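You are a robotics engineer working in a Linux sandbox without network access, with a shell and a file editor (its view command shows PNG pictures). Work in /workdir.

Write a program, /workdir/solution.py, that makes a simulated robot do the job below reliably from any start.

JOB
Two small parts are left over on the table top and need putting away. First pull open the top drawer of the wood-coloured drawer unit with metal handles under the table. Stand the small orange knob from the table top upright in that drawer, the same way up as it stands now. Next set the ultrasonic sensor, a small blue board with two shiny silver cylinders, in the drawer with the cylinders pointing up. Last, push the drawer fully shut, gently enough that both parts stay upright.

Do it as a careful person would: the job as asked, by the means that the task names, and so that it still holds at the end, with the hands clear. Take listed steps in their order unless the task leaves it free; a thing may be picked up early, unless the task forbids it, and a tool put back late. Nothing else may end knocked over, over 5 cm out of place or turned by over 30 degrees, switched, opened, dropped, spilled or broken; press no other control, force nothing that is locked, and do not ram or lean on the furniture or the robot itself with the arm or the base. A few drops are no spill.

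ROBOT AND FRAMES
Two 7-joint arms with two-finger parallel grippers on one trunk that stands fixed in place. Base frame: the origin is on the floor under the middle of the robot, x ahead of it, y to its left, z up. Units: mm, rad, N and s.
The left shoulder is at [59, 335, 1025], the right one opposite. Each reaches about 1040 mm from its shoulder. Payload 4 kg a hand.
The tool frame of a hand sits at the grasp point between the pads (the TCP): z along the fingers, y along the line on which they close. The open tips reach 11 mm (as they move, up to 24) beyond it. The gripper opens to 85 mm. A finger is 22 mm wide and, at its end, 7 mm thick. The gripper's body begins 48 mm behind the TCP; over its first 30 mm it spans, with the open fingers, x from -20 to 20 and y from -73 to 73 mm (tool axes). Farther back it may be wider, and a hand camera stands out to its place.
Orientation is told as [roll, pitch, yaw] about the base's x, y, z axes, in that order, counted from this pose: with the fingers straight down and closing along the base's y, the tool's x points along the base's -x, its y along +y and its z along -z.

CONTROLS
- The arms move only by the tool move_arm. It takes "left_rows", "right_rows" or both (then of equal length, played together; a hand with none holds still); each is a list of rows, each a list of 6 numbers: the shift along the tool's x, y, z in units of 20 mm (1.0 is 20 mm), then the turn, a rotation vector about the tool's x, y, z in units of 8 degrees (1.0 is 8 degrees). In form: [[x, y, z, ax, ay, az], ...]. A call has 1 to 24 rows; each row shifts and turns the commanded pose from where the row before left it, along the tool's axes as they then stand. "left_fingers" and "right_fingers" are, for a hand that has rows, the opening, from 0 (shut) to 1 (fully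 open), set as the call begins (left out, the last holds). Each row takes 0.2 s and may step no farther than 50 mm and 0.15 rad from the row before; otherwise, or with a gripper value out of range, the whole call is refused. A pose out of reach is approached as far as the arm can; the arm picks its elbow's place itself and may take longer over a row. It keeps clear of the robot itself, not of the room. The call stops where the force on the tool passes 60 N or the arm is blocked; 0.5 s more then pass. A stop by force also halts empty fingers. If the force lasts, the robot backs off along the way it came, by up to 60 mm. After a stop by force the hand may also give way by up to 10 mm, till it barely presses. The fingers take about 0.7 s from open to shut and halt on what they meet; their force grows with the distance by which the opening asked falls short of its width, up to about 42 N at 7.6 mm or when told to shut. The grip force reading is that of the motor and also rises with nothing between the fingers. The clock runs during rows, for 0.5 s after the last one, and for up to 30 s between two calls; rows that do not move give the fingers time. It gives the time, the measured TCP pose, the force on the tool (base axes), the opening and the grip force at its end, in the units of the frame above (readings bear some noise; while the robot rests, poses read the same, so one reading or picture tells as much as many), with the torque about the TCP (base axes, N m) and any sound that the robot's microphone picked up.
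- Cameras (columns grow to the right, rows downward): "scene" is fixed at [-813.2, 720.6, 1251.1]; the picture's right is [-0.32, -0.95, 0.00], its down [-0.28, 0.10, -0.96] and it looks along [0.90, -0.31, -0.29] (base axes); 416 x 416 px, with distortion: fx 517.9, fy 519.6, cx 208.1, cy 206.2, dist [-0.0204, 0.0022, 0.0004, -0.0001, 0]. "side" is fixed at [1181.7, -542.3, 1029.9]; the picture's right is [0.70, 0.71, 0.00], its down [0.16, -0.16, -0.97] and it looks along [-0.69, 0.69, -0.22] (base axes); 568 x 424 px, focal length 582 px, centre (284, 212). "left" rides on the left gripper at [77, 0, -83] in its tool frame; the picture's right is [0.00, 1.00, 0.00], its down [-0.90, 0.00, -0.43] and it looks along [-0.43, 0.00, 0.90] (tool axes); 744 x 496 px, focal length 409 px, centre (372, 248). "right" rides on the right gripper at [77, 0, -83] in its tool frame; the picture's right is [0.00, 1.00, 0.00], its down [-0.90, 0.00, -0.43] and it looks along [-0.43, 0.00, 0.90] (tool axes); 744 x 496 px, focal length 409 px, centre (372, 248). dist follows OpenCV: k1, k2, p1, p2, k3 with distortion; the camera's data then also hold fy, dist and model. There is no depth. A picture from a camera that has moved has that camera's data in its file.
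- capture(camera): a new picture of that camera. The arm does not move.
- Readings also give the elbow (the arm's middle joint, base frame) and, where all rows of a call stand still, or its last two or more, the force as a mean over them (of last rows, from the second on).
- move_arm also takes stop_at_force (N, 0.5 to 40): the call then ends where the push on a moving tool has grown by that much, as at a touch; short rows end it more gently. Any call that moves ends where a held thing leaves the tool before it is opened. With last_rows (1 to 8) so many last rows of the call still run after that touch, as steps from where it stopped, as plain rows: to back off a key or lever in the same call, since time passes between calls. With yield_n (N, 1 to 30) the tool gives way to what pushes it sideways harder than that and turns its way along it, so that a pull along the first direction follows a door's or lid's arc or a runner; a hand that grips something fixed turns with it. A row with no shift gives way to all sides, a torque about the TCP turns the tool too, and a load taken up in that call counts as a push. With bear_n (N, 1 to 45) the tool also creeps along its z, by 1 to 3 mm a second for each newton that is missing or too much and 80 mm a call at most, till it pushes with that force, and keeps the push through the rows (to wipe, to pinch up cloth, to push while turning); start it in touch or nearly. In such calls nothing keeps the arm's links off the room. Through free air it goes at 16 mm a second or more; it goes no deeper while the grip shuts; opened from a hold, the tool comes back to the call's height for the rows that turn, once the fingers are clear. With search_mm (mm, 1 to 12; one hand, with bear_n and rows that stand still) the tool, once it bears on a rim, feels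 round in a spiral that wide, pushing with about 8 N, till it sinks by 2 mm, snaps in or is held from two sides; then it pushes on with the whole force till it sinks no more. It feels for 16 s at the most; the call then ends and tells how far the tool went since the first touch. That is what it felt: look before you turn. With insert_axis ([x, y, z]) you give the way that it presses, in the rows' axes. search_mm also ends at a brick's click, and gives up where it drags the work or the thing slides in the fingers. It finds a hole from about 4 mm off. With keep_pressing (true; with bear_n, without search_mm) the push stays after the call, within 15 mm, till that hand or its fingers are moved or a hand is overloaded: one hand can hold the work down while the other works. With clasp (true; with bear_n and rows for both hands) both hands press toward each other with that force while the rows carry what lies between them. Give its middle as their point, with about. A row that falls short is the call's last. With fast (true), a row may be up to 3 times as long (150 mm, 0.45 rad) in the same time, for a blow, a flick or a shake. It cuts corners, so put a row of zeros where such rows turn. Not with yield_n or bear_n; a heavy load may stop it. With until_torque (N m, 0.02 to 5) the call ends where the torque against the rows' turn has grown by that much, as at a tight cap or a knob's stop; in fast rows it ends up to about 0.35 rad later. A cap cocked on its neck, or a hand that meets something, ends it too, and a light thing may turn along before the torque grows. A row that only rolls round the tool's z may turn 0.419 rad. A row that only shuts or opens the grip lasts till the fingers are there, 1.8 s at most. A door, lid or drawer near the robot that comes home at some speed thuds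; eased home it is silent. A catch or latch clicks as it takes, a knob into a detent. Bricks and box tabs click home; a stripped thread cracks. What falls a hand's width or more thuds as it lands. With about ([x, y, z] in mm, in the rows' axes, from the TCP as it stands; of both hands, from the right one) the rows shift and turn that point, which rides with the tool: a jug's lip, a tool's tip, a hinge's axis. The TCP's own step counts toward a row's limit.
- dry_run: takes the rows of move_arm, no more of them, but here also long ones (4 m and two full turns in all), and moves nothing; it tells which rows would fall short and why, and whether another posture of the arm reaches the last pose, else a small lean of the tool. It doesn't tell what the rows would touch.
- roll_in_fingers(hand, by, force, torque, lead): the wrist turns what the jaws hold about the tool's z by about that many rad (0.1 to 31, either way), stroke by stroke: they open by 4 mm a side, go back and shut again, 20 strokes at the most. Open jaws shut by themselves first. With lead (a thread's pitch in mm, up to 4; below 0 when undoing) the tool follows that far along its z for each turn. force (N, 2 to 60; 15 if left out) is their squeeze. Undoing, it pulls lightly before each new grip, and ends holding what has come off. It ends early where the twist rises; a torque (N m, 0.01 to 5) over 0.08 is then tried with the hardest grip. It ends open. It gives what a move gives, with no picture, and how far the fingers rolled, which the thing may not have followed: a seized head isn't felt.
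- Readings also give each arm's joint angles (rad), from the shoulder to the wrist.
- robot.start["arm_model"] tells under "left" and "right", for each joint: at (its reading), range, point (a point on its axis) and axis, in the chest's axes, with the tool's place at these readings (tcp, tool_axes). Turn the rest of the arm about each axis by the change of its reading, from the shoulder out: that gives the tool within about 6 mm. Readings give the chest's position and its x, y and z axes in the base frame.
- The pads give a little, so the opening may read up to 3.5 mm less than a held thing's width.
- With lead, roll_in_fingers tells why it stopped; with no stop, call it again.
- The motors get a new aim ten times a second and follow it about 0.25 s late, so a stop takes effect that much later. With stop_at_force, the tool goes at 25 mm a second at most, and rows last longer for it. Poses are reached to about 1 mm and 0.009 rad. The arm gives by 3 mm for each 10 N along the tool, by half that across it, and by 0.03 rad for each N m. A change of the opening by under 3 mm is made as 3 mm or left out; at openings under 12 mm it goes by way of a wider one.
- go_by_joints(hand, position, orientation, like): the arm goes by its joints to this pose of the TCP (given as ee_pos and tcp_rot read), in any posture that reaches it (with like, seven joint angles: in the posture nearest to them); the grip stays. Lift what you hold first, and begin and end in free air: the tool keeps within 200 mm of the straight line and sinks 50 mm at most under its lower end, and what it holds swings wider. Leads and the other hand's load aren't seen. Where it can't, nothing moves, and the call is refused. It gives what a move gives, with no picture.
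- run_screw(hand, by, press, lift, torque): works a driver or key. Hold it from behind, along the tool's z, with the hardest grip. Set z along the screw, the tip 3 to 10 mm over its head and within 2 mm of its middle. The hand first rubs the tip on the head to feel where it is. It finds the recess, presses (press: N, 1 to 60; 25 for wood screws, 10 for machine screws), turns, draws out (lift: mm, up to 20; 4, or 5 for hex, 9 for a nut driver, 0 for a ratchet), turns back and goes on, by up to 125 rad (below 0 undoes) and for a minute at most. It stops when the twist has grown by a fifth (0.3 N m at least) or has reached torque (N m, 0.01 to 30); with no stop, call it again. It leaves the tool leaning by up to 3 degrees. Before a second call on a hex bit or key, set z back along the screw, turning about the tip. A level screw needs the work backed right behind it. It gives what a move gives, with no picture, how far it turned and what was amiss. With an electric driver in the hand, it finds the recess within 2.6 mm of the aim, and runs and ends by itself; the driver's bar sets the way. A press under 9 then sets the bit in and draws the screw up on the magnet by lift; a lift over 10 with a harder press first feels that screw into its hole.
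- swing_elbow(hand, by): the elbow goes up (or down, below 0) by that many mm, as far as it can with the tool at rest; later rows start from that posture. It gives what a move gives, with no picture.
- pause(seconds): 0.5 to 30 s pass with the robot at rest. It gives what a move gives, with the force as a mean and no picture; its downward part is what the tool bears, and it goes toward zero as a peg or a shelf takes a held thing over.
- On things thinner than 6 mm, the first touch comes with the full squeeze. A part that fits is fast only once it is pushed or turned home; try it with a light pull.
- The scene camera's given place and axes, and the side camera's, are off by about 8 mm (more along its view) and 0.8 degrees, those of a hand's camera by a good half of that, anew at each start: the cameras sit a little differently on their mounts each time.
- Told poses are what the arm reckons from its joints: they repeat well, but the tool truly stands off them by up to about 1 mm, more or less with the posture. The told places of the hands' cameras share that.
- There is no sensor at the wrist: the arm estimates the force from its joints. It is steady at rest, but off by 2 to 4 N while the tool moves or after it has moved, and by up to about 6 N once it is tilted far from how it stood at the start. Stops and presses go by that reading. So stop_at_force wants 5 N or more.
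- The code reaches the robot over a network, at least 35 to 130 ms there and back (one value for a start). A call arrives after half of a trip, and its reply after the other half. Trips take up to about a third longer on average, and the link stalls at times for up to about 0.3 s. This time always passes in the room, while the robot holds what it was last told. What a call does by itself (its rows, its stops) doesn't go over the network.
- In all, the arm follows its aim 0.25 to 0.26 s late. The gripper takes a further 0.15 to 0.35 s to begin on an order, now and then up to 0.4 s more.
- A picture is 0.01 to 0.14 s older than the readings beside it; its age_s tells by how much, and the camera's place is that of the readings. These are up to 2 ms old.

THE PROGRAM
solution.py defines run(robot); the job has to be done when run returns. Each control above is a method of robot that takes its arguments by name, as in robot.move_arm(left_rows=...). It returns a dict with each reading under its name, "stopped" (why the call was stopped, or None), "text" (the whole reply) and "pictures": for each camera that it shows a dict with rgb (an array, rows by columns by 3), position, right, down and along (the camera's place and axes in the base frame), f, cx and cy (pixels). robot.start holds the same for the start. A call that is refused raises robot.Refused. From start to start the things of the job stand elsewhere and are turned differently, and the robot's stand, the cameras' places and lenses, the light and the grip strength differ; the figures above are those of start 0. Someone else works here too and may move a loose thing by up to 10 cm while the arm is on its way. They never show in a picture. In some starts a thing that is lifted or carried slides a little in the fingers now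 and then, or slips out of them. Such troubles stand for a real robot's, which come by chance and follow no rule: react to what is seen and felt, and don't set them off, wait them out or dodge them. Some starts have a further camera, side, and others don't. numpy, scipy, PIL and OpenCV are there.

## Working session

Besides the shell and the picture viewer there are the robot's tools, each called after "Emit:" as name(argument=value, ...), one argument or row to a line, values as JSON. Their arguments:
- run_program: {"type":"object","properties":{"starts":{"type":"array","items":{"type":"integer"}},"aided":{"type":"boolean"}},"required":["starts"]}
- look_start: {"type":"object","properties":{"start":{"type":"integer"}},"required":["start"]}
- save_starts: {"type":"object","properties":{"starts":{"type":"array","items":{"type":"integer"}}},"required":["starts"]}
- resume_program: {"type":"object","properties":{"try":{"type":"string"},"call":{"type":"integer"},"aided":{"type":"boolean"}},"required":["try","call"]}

Start 0 reads:
time_s: 0.0
left_ee_pos: [503.5, 573.9, 974.7]
left_tcp_rot: [0.0, 0.002, 0.0]
left_force: [0.0, 0.0, 0.0]
left_torque: [0.0, 0.0, 0.0]
left_opening: 85.3
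left_grip_force: 0.1
left_joint angles: [-0.122, 0.571, 0.644, 1.405, -0.346, 1.279, -2.351]
left_elbow: [288.1, 365.0, 1377.0]
right_ee_pos: [376.0, 7.7, 1000.0]
right_tcp_rot: [0.0, 0.0, 0.002]
right_force: [0.0, 0.0, 0.0]
right_torque: [0.0, 0.0, 0.0]
right_opening: 85.3
right_grip_force: 0.0
right_joint angles: [0.813, 0.403, -0.002, 1.499, 0.002, 1.239, 2.327]
right_elbow: [177.1, -214.0, 1412.0]
chest position: [0.0, 0.1, 1024.7]
chest axes: [[1.0, 0.0004, 0.0], [-0.0004, 1.0, 0.0], [0.0, 0.0, 1.0]]
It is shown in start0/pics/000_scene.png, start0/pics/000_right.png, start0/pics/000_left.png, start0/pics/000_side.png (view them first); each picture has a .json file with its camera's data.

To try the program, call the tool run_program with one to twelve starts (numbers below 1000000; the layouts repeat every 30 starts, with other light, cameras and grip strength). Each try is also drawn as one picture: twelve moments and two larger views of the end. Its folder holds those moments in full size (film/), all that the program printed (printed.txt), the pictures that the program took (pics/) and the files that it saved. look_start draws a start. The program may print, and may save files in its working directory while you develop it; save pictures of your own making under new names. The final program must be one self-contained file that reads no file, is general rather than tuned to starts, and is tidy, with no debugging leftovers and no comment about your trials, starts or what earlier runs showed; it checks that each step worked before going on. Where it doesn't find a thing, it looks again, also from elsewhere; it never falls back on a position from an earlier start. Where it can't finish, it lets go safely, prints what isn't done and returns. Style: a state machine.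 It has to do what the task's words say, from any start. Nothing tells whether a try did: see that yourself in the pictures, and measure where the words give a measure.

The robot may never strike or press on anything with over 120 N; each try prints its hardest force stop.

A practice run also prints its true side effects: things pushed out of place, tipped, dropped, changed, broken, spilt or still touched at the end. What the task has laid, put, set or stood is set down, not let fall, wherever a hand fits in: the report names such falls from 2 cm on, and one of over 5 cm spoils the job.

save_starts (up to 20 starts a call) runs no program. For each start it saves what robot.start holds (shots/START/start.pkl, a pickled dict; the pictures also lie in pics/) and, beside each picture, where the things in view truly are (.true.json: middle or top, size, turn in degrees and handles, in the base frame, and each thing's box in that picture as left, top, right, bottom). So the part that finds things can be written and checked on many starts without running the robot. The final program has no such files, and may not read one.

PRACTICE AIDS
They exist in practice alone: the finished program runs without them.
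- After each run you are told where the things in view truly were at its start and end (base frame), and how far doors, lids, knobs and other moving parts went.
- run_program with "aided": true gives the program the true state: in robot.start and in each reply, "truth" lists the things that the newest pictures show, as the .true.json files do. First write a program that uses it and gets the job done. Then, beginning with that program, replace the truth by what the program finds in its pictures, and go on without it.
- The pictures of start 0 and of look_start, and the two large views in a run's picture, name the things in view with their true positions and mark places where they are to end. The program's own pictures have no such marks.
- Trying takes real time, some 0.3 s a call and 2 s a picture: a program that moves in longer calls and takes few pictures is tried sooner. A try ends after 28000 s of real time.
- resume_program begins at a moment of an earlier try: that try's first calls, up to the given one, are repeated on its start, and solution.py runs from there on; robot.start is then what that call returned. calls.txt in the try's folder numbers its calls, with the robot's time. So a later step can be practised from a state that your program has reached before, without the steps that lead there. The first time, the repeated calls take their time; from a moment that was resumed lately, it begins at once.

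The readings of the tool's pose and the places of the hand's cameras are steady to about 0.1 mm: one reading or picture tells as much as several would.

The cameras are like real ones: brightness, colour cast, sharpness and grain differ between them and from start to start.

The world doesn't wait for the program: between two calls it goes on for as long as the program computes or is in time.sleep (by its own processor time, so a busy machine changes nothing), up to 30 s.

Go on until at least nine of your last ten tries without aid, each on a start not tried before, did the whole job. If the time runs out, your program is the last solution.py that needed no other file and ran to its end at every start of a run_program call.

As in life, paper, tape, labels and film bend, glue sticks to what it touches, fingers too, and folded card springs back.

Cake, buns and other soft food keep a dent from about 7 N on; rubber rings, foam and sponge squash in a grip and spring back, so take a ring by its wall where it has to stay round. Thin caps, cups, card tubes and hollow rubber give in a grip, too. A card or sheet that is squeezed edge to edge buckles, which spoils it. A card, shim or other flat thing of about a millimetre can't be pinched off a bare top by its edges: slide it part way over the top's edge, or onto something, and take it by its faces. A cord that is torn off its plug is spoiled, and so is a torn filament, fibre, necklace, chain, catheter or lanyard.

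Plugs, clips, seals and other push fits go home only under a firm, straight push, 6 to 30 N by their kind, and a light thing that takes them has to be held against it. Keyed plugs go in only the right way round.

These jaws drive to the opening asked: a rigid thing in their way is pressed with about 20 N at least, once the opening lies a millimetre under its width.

```bash
cd /workdir && ls -laR . | head -50 && cat start0/pics/*.json; nproc; python3 -V
```

```text
.:
total 16
drwxr-xr-x  4 agent agent 4096 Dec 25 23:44 .
drwxr-xr-x 22 root  root  4096 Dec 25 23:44 ..
drwxr-xr-x  2 agent agent 4096 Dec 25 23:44 pics
drwxr-xr-x  3 agent agent 4096 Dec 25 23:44 start0

./pics:
total 8
drwxr-xr-x 2 agent agent 4096 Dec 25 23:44 .
drwxr-xr-x 4 agent agent 4096 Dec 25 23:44 ..

./start0:
total 12
drwxr-xr-x 3 agent agent 4096 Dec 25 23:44 .
drwxr-xr-x 4 agent agent 4096 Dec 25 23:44 ..
drwxr-xr-x 2 agent agent 4096 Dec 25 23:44 pics

./start0/pics:
total 1620
drwxr-xr-x 2 agent agent   4096 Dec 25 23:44 .
drwxr-xr-x 3 agent agent   4096 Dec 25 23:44 ..
-rw-r--r-- 1 agent agent    195 Jan  1  1970 000_left.json
-rw-r--r-- 1 agent agent 459488 Jan  1  1970 000_left.png
-rw-r--r-- 1 agent agent    192 Jan  1  1970 000_right.json
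-rw-r--r-- 1 agent agent 559964 Jan  1  1970 000_right.png
-rw-r--r-- 1 agent agent    277 Jan  1  1970 000_scene.json
-rw-r--r-- 1 agent agent 217640 Jan  1  1970 000_scene.png
-rw-r--r-- 1 agent agent    196 Jan  1  1970 000_side.json
-rw-r--r-- 1 agent agent 385999 Jan  1  1970 000_side.png
{"position": [426.0, 574.0, 1058.4], "right": [-0.0012, 1.0, -0.0007], "down": [0.9031, 0.0014, 0.4295], "along": [0.4295, -0.0002, -0.9031], "f": 409.0, "cx": 372.0, "cy": 248.0, "age_s": 0.031}{"position": [299.7, 7.5, 1083.3], "right": [-0.0026, 1.0, -0.0003], "down": [0.9025, 0.0025, 0.4307], "along": [0.4307, 0.0008, -0.9025], "f": 409.0, "cx": 372.0, "cy": 248.0, "age_s": 0.048}{"position": [-813.2, 720.6, 1251.1], "right": [-0.3232, -0.9463, 0.0], "down": [-0.2788, 0.0952, -0.9556], "along": [0.9043, -0.3088, -0.2947], "f": 517.9, "cx": 208.1, "cy": 206.2, "fy": 519.6, "dist": [-0.0204, 0.0022, 0.0004, -0.0001, 0], "model": "radial", "age_s": 0.072}{"position": [1181.7, -542.3, 1029.9], "right": [0.7047, 0.7095, 0.0], "down": [0.1577, -0.1566, -0.975], "along": [-0.6918, 0.6871, -0.2222], "f": 582.5, "cx": 284.0, "cy": 212.0, "age_s": 0.072}2
Python 3.13.15
```

View /workdir/start0/pics/000_scene.png

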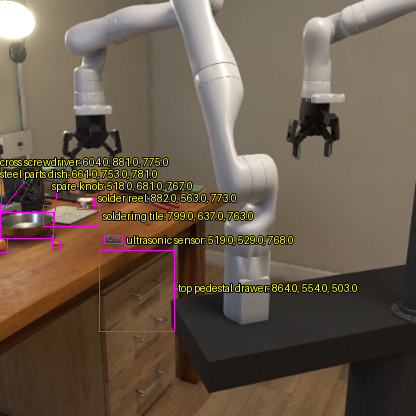

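View /workdir/start0/pics/000_right.png

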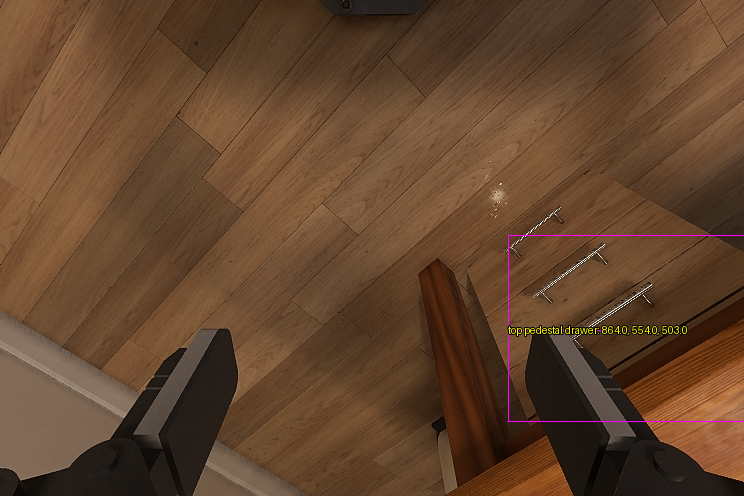

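View /workdir/start0/pics/000_left.png

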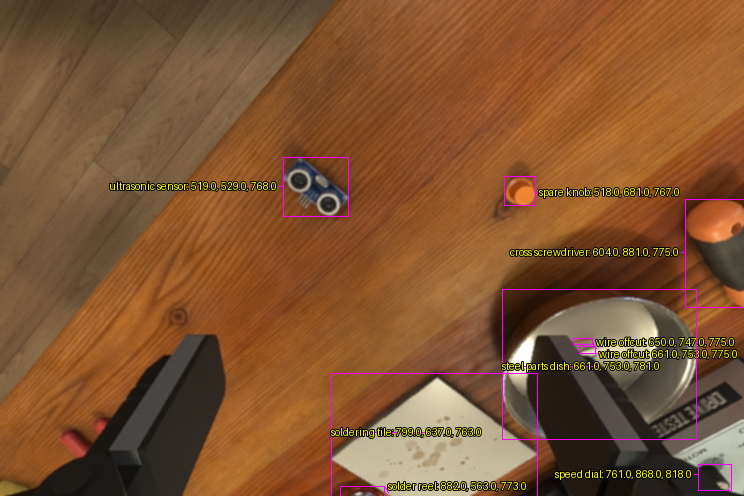

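View /workdir/start0/pics/000_side.png

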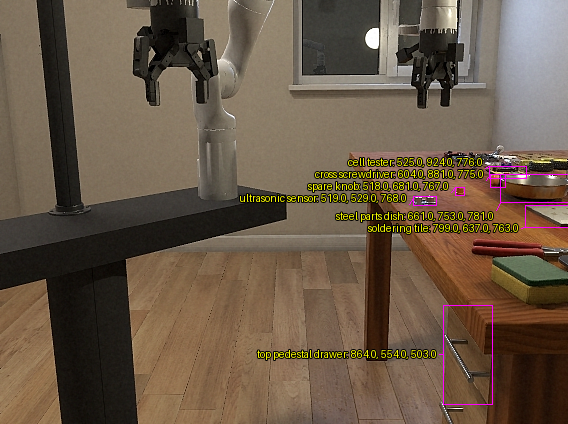

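Emit:
save_starts(
  starts=[0,1,2,3,4,5,6,7,8,9,10,11,12,13,14,15,16,17,18,19],
)

```text
shots/0: start.pkl, pics/000_scene.true.json, pics/000_right.true.json, pics/000_left.true.json, pics/000_side.true.json
shots/1: start.pkl, pics/000_scene.true.json, pics/000_right.true.json, pics/000_left.true.json, pics/000_side.true.json
shots/2: start.pkl, pics/000_scene.true.json, pics/000_right.true.json, pics/000_left.true.json, pics/000_side.true.json
shots/3: start.pkl, pics/000_scene.true.json, pics/000_right.true.json, pics/000_left.true.json, pics/000_side.true.json
shots/4: start.pkl, pics/000_scene.true.json, pics/000_right.true.json, pics/000_left.true.json, pics/000_side.true.json
shots/5: start.pkl, pics/000_scene.true.json, pics/000_right.true.json, pics/000_left.true.json, pics/000_side.true.json
shots/6: start.pkl, pics/000_scene.true.json, pics/000_right.true.json, pics/000_left.true.json, pics/000_side.true.json
shots/7: start.pkl, pics/000_scene.true.json, pics/000_right.true.json, pics/000_left.true.json, pics/000_side.true.json
shots/8: start.pkl, pics/000_scene.true.json, pics/000_right.true.json, pics/000_left.true.json, pics/000_side.true.json
shots/9: start.pkl, pics/000_scene.true.json, pics/000_right.true.json, pics/000_left.true.json, pics/000_side.true.json
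shots/10: start.pkl, pics/000_scene.true.json, pics/000_right.true.json, pics/000_left.true.json, pics/000_side.true.json
shots/11: start.pkl, pics/000_scene.true.json, pics/000_right.true.json, pics/000_left.true.json, pics/000_side.true.json
shots/12: start.pkl, pics/000_scene.true.json, pics/000_right.true.json, pics/000_left.true.json, pics/000_side.true.json
shots/13: start.pkl, pics/000_scene.true.json, pics/000_right.true.json, pics/000_left.true.json, pics/000_side.true.json
shots/14: start.pkl, pics/000_scene.true.json, pics/000_right.true.json, pics/000_left.true.json, pics/000_side.true.json
shots/15: start.pkl, pics/000_scene.true.json, pics/000_right.true.json, pics/000_left.true.json, pics/000_side.true.json
shots/16: start.pkl, pics/000_scene.true.json, pics/000_right.true.json, pics/000_left.true.json, pics/000_side.true.json
shots/17: start.pkl, pics/000_scene.true.json, pics/000_right.true.json, pics/000_left.true.json, pics/000_side.true.json
shots/18: start.pkl, pics/000_scene.true.json, pics/000_right.true.json, pics/000_left.true.json, pics/000_side.true.json
shots/19: start.pkl, pics/000_scene.true.json, pics/000_right.true.json, pics/000_left.true.json, pics/000_side.true.json
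```

Emit:
save_starts(
  starts=[20,21,22,23,24,25,26,27,28,29],
)

```text
shots/20: start.pkl, pics/000_scene.true.json, pics/000_right.true.json, pics/000_left.true.json, pics/000_side.true.json
shots/21: start.pkl, pics/000_scene.true.json, pics/000_right.true.json, pics/000_left.true.json, pics/000_side.true.json
shots/22: start.pkl, pics/000_scene.true.json, pics/000_right.true.json, pics/000_left.true.json, pics/000_side.true.json
shots/23: start.pkl, pics/000_scene.true.json, pics/000_right.true.json, pics/000_left.true.json, pics/000_side.true.json
shots/24: start.pkl, pics/000_scene.true.json, pics/000_right.true.json, pics/000_left.true.json, pics/000_side.true.json
shots/25: start.pkl, pics/000_scene.true.json, pics/000_right.true.json, pics/000_left.true.json, pics/000_side.true.json
shots/26: start.pkl, pics/000_scene.true.json, pics/000_right.true.json, pics/000_left.true.json, pics/000_side.true.json
shots/27: start.pkl, pics/000_scene.true.json, pics/000_right.true.json, pics/000_left.true.json, pics/000_side.true.json
shots/28: start.pkl, pics/000_scene.true.json, pics/000_right.true.json, pics/000_left.true.json, pics/000_side.true.json
shots/29: start.pkl, pics/000_scene.true.json, pics/000_right.true.json, pics/000_left.true.json, pics/000_side.true.json
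```

```bash
cd /workdir && ls shots/0/pics; for c in left right scene side; do echo $c; cat shots/0/pics/000_$c.true.json; echo; done; python3 -c "
import pickle
s=pickle.load(open('shots/0/start.pkl','rb'))
for k,v in s.items():
    if k=='pictures':
        for c,p in v.items(): print(c,{a:(b if a!='rgb' else b.shape) for a,b in p.items()})
    else: print(k,repr(v))
"
```

```text
000_left.json
000_left.png
000_left.true.json
000_right.json
000_right.png
000_right.true.json
000_scene.json
000_scene.png
000_scene.true.json
000_side.json
000_side.png
000_side.true.json
left
{"time_s": 0.0, "things": [{"name": "top pedestal drawer", "centre": [864.0, 554.0, 503.0], "handles": [[694.0, 384.0, 516.0]], "moves": "slides", "axis": [-0.71, -0.71, 0.0], "now": 0.0, "shut_open": [0.0, 455.0]}, {"name": "spare knob", "centre": [518.0, 681.0, 767.0], "size": [20.0, 20.0, 15.0], "yaw": -30.0, "tilt": 0, "foot_top_z": [760.0, 775.0], "box": [504, 176, 535, 205]}, {"name": "ultrasonic sensor", "centre": [519.0, 529.0, 768.0], "size": [28.0, 45.0, 16.0], "yaw": -41.0, "tilt": 0, "foot_top_z": [760.0, 776.0], "box": [283, 157, 348, 216]}, {"name": "wire offcut", "centre": [650.0, 747.0, 775.0], "size": [26.0, 2.0, 2.0], "yaw": -59.0, "tilt": 127, "foot_top_z": [773.0, 777.0], "box": [573, 338, 592, 344]}, {"name": "wire offcut", "centre": [661.0, 753.0, 775.0], "size": [26.0, 2.0, 2.0], "yaw": -47.0, "tilt": 127, "foot_top_z": [773.0, 777.0], "box": [579, 346, 595, 353]}, {"name": "steel parts dish", "centre": [661.0, 753.0, 781.0], "size": [150.0, 146.0, 42.0], "yaw": -45.0, "tilt": 0, "foot_top_z": [760.0, 802.0], "box": [502, 289, 696, 439]}, {"name": "soldering tile", "centre": [799.0, 637.0, 763.0], "size": [150.0, 150.0, 7.0], "yaw": -43.0, "tilt": 0, "foot_top_z": [760.0, 767.0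], "box": [331, 373, 537, 496]}, {"name": "cross screwdriver", "centre": [604.0, 881.0, 775.0], "size": [204.0, 34.0, 31.0], "yaw": 41.0, "tilt": 0, "foot_top_z": [760.0, 791.0], "handles": [[562.0, 843.0, 775.0]], "box": [685, 199, 744, 307]}, {"name": "cell tester", "centre": [525.0, 924.0, 776.0], "size": [99.0, 81.0, 33.0], "yaw": -45.0, "tilt": 0, "foot_top_z": [760.0, 793.0]}, {"name": "speed dial", "centre": [761.0, 868.0, 818.0], "handles": [[761.0, 868.0, 819.0]], "moves": "turns", "axis": [0.0, 0.0, -1.0], "pivot": [761.0, 868.0, 810.0], "now": -120.0, "shut_open": [-120.0, 120.0], "box": [698, 464, 731, 490]}, {"name": "solder reel", "centre": [882.0, 563.0, 773.0], "size": [54.0, 54.0, 26.0], "yaw": -45.0, "tilt": 0, "foot_top_z": [760.0, 786.0], "box": [340, 486, 384, 496]}]}
right
{"time_s": 0.0, "things": [{"name": "top pedestal drawer", "centre": [864.0, 554.0, 503.0], "handles": [[694.0, 384.0, 516.0]], "moves": "slides", "axis": [-0.71, -0.71, 0.0], "now": 0.0, "shut_open": [0.0, 455.0], "box": [508, 235, 744, 421]}, {"name": "spare knob", "centre": [518.0, 681.0, 767.0], "size": [20.0, 20.0, 15.0], "yaw": -30.0, "tilt": 0, "foot_top_z": [760.0, 775.0]}, {"name": "ultrasonic sensor", "centre": [519.0, 529.0, 768.0], "size": [28.0, 45.0, 16.0], "yaw": -41.0, "tilt": 0, "foot_top_z": [760.0, 776.0]}, {"name": "wire offcut", "centre": [650.0, 747.0, 775.0], "size": [26.0, 2.0, 2.0], "yaw": -59.0, "tilt": 127, "foot_top_z": [773.0, 777.0]}, {"name": "wire offcut", "centre": [661.0, 753.0, 775.0], "size": [26.0, 2.0, 2.0], "yaw": -47.0, "tilt": 127, "foot_top_z": [773.0, 777.0]}, {"name": "steel parts dish", "centre": [661.0, 753.0, 781.0], "size": [150.0, 146.0, 42.0], "yaw": -45.0, "tilt": 0, "foot_top_z": [760.0, 802.0]}, {"name": "soldering tile", "centre":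 [799.0, 637.0, 763.0], "size": [150.0, 150.0, 7.0], "yaw": -43.0, "tilt": 0, "foot_top_z": [760.0, 767.0]}, {"name": "cross screwdriver", "centre": [604.0, 881.0, 775.0], "size": [204.0, 34.0, 31.0], "yaw": 41.0, "tilt": 0, "foot_top_z": [760.0, 791.0], "handles": [[562.0, 843.0, 775.0]]}, {"name": "cell tester", "centre": [525.0, 924.0, 776.0], "size": [99.0, 81.0, 33.0], "yaw": -45.0, "tilt": 0, "foot_top_z": [760.0, 793.0]}, {"name": "speed dial", "centre": [761.0, 868.0, 818.0], "handles": [[761.0, 868.0, 819.0]], "moves": "turns", "axis": [0.0, 0.0, -1.0], "pivot": [761.0, 868.0, 810.0], "now": -120.0, "shut_open": [-120.0, 120.0]}, {"name": "solder reel", "centre": [882.0, 563.0, 773.0], "size": [54.0, 54.0, 26.0], "yaw": -45.0, "tilt": 0, "foot_top_z": [760.0, 786.0]}]}
scene
{"time_s": 0.0, "things": [{"name": "top pedestal drawer", "centre": [864.0, 554.0, 503.0], "handles": [[694.0, 384.0, 516.0]], "moves": "slides", "axis": [-0.71, -0.71, 0.0], "now": 0.0, "shut_open": [0.0, 455.0], "box": [99, 250, 174, 331]}, {"name": "spare knob", "centre": [518.0, 681.0, 767.0], "size": [20.0, 20.0, 15.0], "yaw": -30.0, "tilt": 0, "foot_top_z": [760.0, 775.0], "box": [52, 241, 60, 249]}, {"name": "ultrasonic sensor", "centre": [519.0, 529.0, 768.0], "size": [28.0, 45.0, 16.0], "yaw": -41.0, "tilt": 0, "foot_top_z": [760.0, 776.0], "box": [104, 235, 122, 243]}, {"name": "wire offcut", "centre": [650.0, 747.0, 775.0], "size": [26.0, 2.0, 2.0], "yaw": -59.0, "tilt": 127, "foot_top_z": [773.0, 777.0]}, {"name": "wire offcut", "centre": [661.0, 753.0, 775.0], "size": [26.0, 2.0, 2.0], "yaw": -47.0, "tilt": 127, "foot_top_z": [773.0, 777.0]}, {"name": "steel parts dish", "centre": [661.0, 753.0, 781.0], "size": [150.0, 146.0, 42.0], "yaw": -45.0, "tilt": 0, "foot_top_z": [760.0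, 802.0], "box": [-2, 212, 53, 238]}, {"name": "soldering tile", "centre": [799.0, 637.0, 763.0], "size": [150.0, 150.0, 7.0], "yaw": -43.0, "tilt": 0, "foot_top_z": [760.0, 767.0], "box": [43, 205, 99, 226]}, {"name": "cross screwdriver", "centre": [604.0, 881.0, 775.0], "size": [204.0, 34.0, 31.0], "yaw": 41.0, "tilt": 0, "foot_top_z": [760.0, 791.0], "handles": [[562.0, 843.0, 775.0]], "box": [-4, 238, 7, 252]}, {"name": "cell tester", "centre": [525.0, 924.0, 776.0], "size": [99.0, 81.0, 33.0], "yaw": -45.0, "tilt": 0, "foot_top_z": [760.0, 793.0]}, {"name": "speed dial", "centre": [761.0, 868.0, 818.0], "handles": [[761.0, 868.0, 819.0]], "moves": "turns", "axis": [0.0, 0.0, -1.0], "pivot": [761.0, 868.0, 810.0], "now": -120.0, "shut_open": [-120.0, 120.0]}, {"name": "solder reel", "centre": [882.0, 563.0, 773.0], "size": [54.0, 54.0, 26.0], "yaw": -45.0, "tilt": 0, "foot_top_z": [760.0, 786.0], "box": [77, 197, 94, 209]}]}
side
{"time_s": 0.0, "things": [{"name": "top pedestal drawer", "centre": [864.0, 554.0, 503.0], "handles": [[694.0, 384.0, 516.0]], "moves": "slides", "axis": [-0.71, -0.71, 0.0], "now": 0.0, "shut_open": [0.0, 455.0], "box": [443, 305, 492, 404]}, {"name": "spare knob", "centre": [518.0, 681.0, 767.0], "size": [20.0, 20.0, 15.0], "yaw": -30.0, "tilt": 0, "foot_top_z": [760.0, 775.0], "box": [455, 187, 464, 195]}, {"name": "ultrasonic sensor", "centre": [519.0, 529.0, 768.0], "size": [28.0, 45.0, 16.0], "yaw": -41.0, "tilt": 0, "foot_top_z": [760.0, 776.0], "box": [413, 196, 436, 205]}, {"name": "wire offcut", "centre": [650.0, 747.0, 775.0], "size": [26.0, 2.0, 2.0], "yaw": -59.0, "tilt": 127, "foot_top_z": [773.0, 777.0]}, {"name": "wire offcut", "centre": [661.0, 753.0, 775.0], "size": [26.0, 2.0, 2.0], "yaw": -47.0, "tilt": 127, "foot_top_z":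 [773.0, 777.0]}, {"name": "steel parts dish", "centre": [661.0, 753.0, 781.0], "size": [150.0, 146.0, 42.0], "yaw": -45.0, "tilt": 0, "foot_top_z": [760.0, 802.0], "box": [500, 174, 568, 202]}, {"name": "soldering tile", "centre": [799.0, 637.0, 763.0], "size": [150.0, 150.0, 7.0], "yaw": -43.0, "tilt": 0, "foot_top_z": [760.0, 767.0], "box": [525, 205, 568, 227]}, {"name": "cross screwdriver", "centre": [604.0, 881.0, 775.0], "size": [204.0, 34.0, 31.0], "yaw": 41.0, "tilt": 0, "foot_top_z": [760.0, 791.0], "handles": [[562.0, 843.0, 775.0]], "box": [490, 174, 505, 187]}, {"name": "cell tester", "centre": [525.0, 924.0, 776.0], "size": [99.0, 81.0, 33.0], "yaw": -45.0, "tilt": 0, "foot_top_z": [760.0, 793.0], "box": [489, 166, 526, 178]}, {"name": "speed dial", "centre": [761.0, 868.0, 818.0], "handles": [[761.0, 868.0, 819.0]], "moves": "turns", "axis": [0.0, 0.0, -1.0], "pivot": [761.0, 868.0, 810.0], "now": -120.0, "shut_open": [-120.0, 120.0]}, {"name": "solder reel", "centre": [882.0, 563.0, 773.0], "size": [54.0, 54.0, 26.0], "yaw": -45.0, "tilt": 0, "foot_top_z": [760.0, 786.0]}]}
stopped None
text 'time_s: 0.0\nleft_ee_pos: [503.5, 573.9, 974.7]\nleft_tcp_rot: [0.0, 0.002, 0.0]\nleft_force: [0.0, 0.0, 0.0]\nleft_torque: [0.0, 0.0, 0.0]\nleft_opening: 85.3\nleft_grip_force: 0.1\nleft_joint angles: [-0.122, 0.571, 0.644, 1.405, -0.346, 1.279, -2.351]\nleft_elbow: [288.1, 365.0, 1377.0]\nright_ee_pos: [376.0, 7.7, 1000.0]\nright_tcp_rot: [0.0, 0.0, 0.002]\nright_force: [0.0, 0.0, 0.0]\nright_torque: [0.0, 0.0, 0.0]\nright_opening: 85.3\nright_grip_force: 0.0\nright_joint angles: [0.813, 0.403, -0.002, 1.499, 0.002, 1.239, 2.327]\nright_elbow: [177.1, -214.0, 1412.0]\nchest position: [0.0, 0.1, 1024.7]\nchest axes: [[1.0, 0.0004, 0.0], [-0.0004, 1.0, 0.0], [0.0, 0.0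, 1.0]]'
time_s 0.0
left_ee_pos [503.5, 573.9, 974.7]
left_tcp_rot [0.0, 0.002, 0.0]
left_force [0.0, 0.0, 0.0]
left_torque [0.0, 0.0, 0.0]
left_opening 85.3
left_grip_force 0.1
left_joint angles [-0.122, 0.571, 0.644, 1.405, -0.346, 1.279, -2.351]
left_elbow [288.1, 365.0, 1377.0]
right_ee_pos [376.0, 7.7, 1000.0]
right_tcp_rot [0.0, 0.0, 0.002]
right_force [0.0, 0.0, 0.0]
right_torque [0.0, 0.0, 0.0]
right_opening 85.3
right_grip_force 0.0
right_joint angles [0.813, 0.403, -0.002, 1.499, 0.002, 1.239, 2.327]
right_elbow [177.1, -214.0, 1412.0]
chest position [0.0, 0.1, 1024.7]
chest axes [[1.0, 0.0004, 0.0], [-0.0004, 1.0, 0.0], [0.0, 0.0, 1.0]]
scene {'position': array([-813.2,  720.6, 1251.1]), 'right': array([-0.3232, -0.9463,  0.    ]), 'down': array([-0.2788,  0.0952, -0.9556]), 'along': array([ 0.9043, -0.3088, -0.2947]), 'f': 517.9, 'cx': 208.1, 'cy': 206.2, 'fy': 519.6, 'dist': array([-0.0204,  0.0022,  0.0004, -0.0001,  0.    ]), 'model': 'radial', 'age_s': 0.072, 'rgb': (416, 416, 3)}
right {'position': array([ 299.7,    7.5, 1083.3]), 'right': array([-2.6e-03,  1.0e+00, -3.0e-04]), 'down': array([0.9025, 0.0025, 0.4307]), 'along': array([ 4.307e-01,  8.000e-04, -9.025e-01]), 'f': 409.0, 'cx': 372.0, 'cy': 248.0, 'age_s': 0.048, 'rgb': (496, 744, 3)}
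left {'position': array([ 426. ,  574. , 1058.4]), 'right': array([-1.2e-03,  1.0e+00, -7.0e-04]), 'down': array([0.9031, 0.0014, 0.4295]), 'along': array([ 4.295e-01, -2.000e-04, -9.031e-01]), 'f': 409.0, 'cx': 372.0, 'cy': 248.0, 'age_s': 0.031, 'rgb': (496, 744, 3)}
side {'position': array([1181.7, -542.3, 1029.9]), 'right': array([0.7047, 0.7095, 0.    ]), 'down': array([ 0.1577, -0.1566, -0.975 ]), 'along': array([-0.6918,  0.6871, -0.2222]), 'f': 582.5, 'cx': 284.0, 'cy': 212.0, 'age_s': 0.072, 'rgb': (424, 568, 3)}
arm_model {'left': {'at': [-0.1227, 0.57107, 0.6442, 1.40534, -0.34488, 1.27985, -2.35166], 'range': [[-3.05433, 3.05433], [-2.19911, 2.19911], [-3.05433, 3.05433], [0.03491, 2.53073], [-3.05433, 3.05433], [-2.04204, 2.04204], [-3.05433, 3.05433]], 'point': [[60.0, 330.0, -128.4], [59.3, 335.3, 0.0], [171.4, 355.6, 177.0], [288.1, 364.8, 351.9], [432.5, 501.9, 289.9], [504.0, 573.9, 259.4], [503.9, 573.7, 92.0]], 'axis': [[0.0, 0.0, -1.0], [-0.1224, 0.9925, 0.0], [0.5364, 0.0662, 0.8414], [-0.5994, 0.7316, 0.3246], [0.6743, 0.6801, -0.2877], [-0.71, 0.7042, 0.0008], [-0.0013, -0.0001, -1.0]], 'slides': [False, False, False, False, False, False, False], 'tcp': [503.7, 573.7, -50.1], 'tool_axes': [[-1.0, 0.0006, 0.0013], [0.0006, 1.0, -0.0001], [-0.0013, -0.0001, -1.0]]}, 'right': {'at': [0.81332, 0.40352, -0.00262, 1.49871, 0.00087, 1.23971, 2.32617], 'range': [[-3.05433, 3.05433], [-2.19911, 2.19911], [-3.05433, 3.05433], [0.03491, 2.53073], [-3.05433, 3.05433], [-2.04204, 2.04204], [-3.05433, 3.05433]], 'point': [[60.0, -330.0, -128.4], [63.9, -333.7, 0.0], [125.3, -278.1, 193.5], [177.4, -213.7, 387.0], [307.8, -65.7, 319.2], [376.3, 7.4, 284.7], [376.1, 7.5, 117.3]], 'axis': [[0.0, 0.0, 1.0], [-0.7266, 0.6871, 0.0], [-0.2698, -0.2853, -0.9197], [-0.7282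, 0.6853, 0.001], [-0.6478, -0.6888, 0.3253], [-0.7284, 0.6851, 0.0001], [0.0003, 0.0001, 1.0]], 'slides': [False, False, False, False, False, False, False], 'tcp': [376.1, 7.4, -24.8], 'tool_axes': [[-1.0, -0.0006, 0.0003], [-0.0006, 1.0, -0.0001], [-0.0003, -0.0001, -1.0]]}}
```

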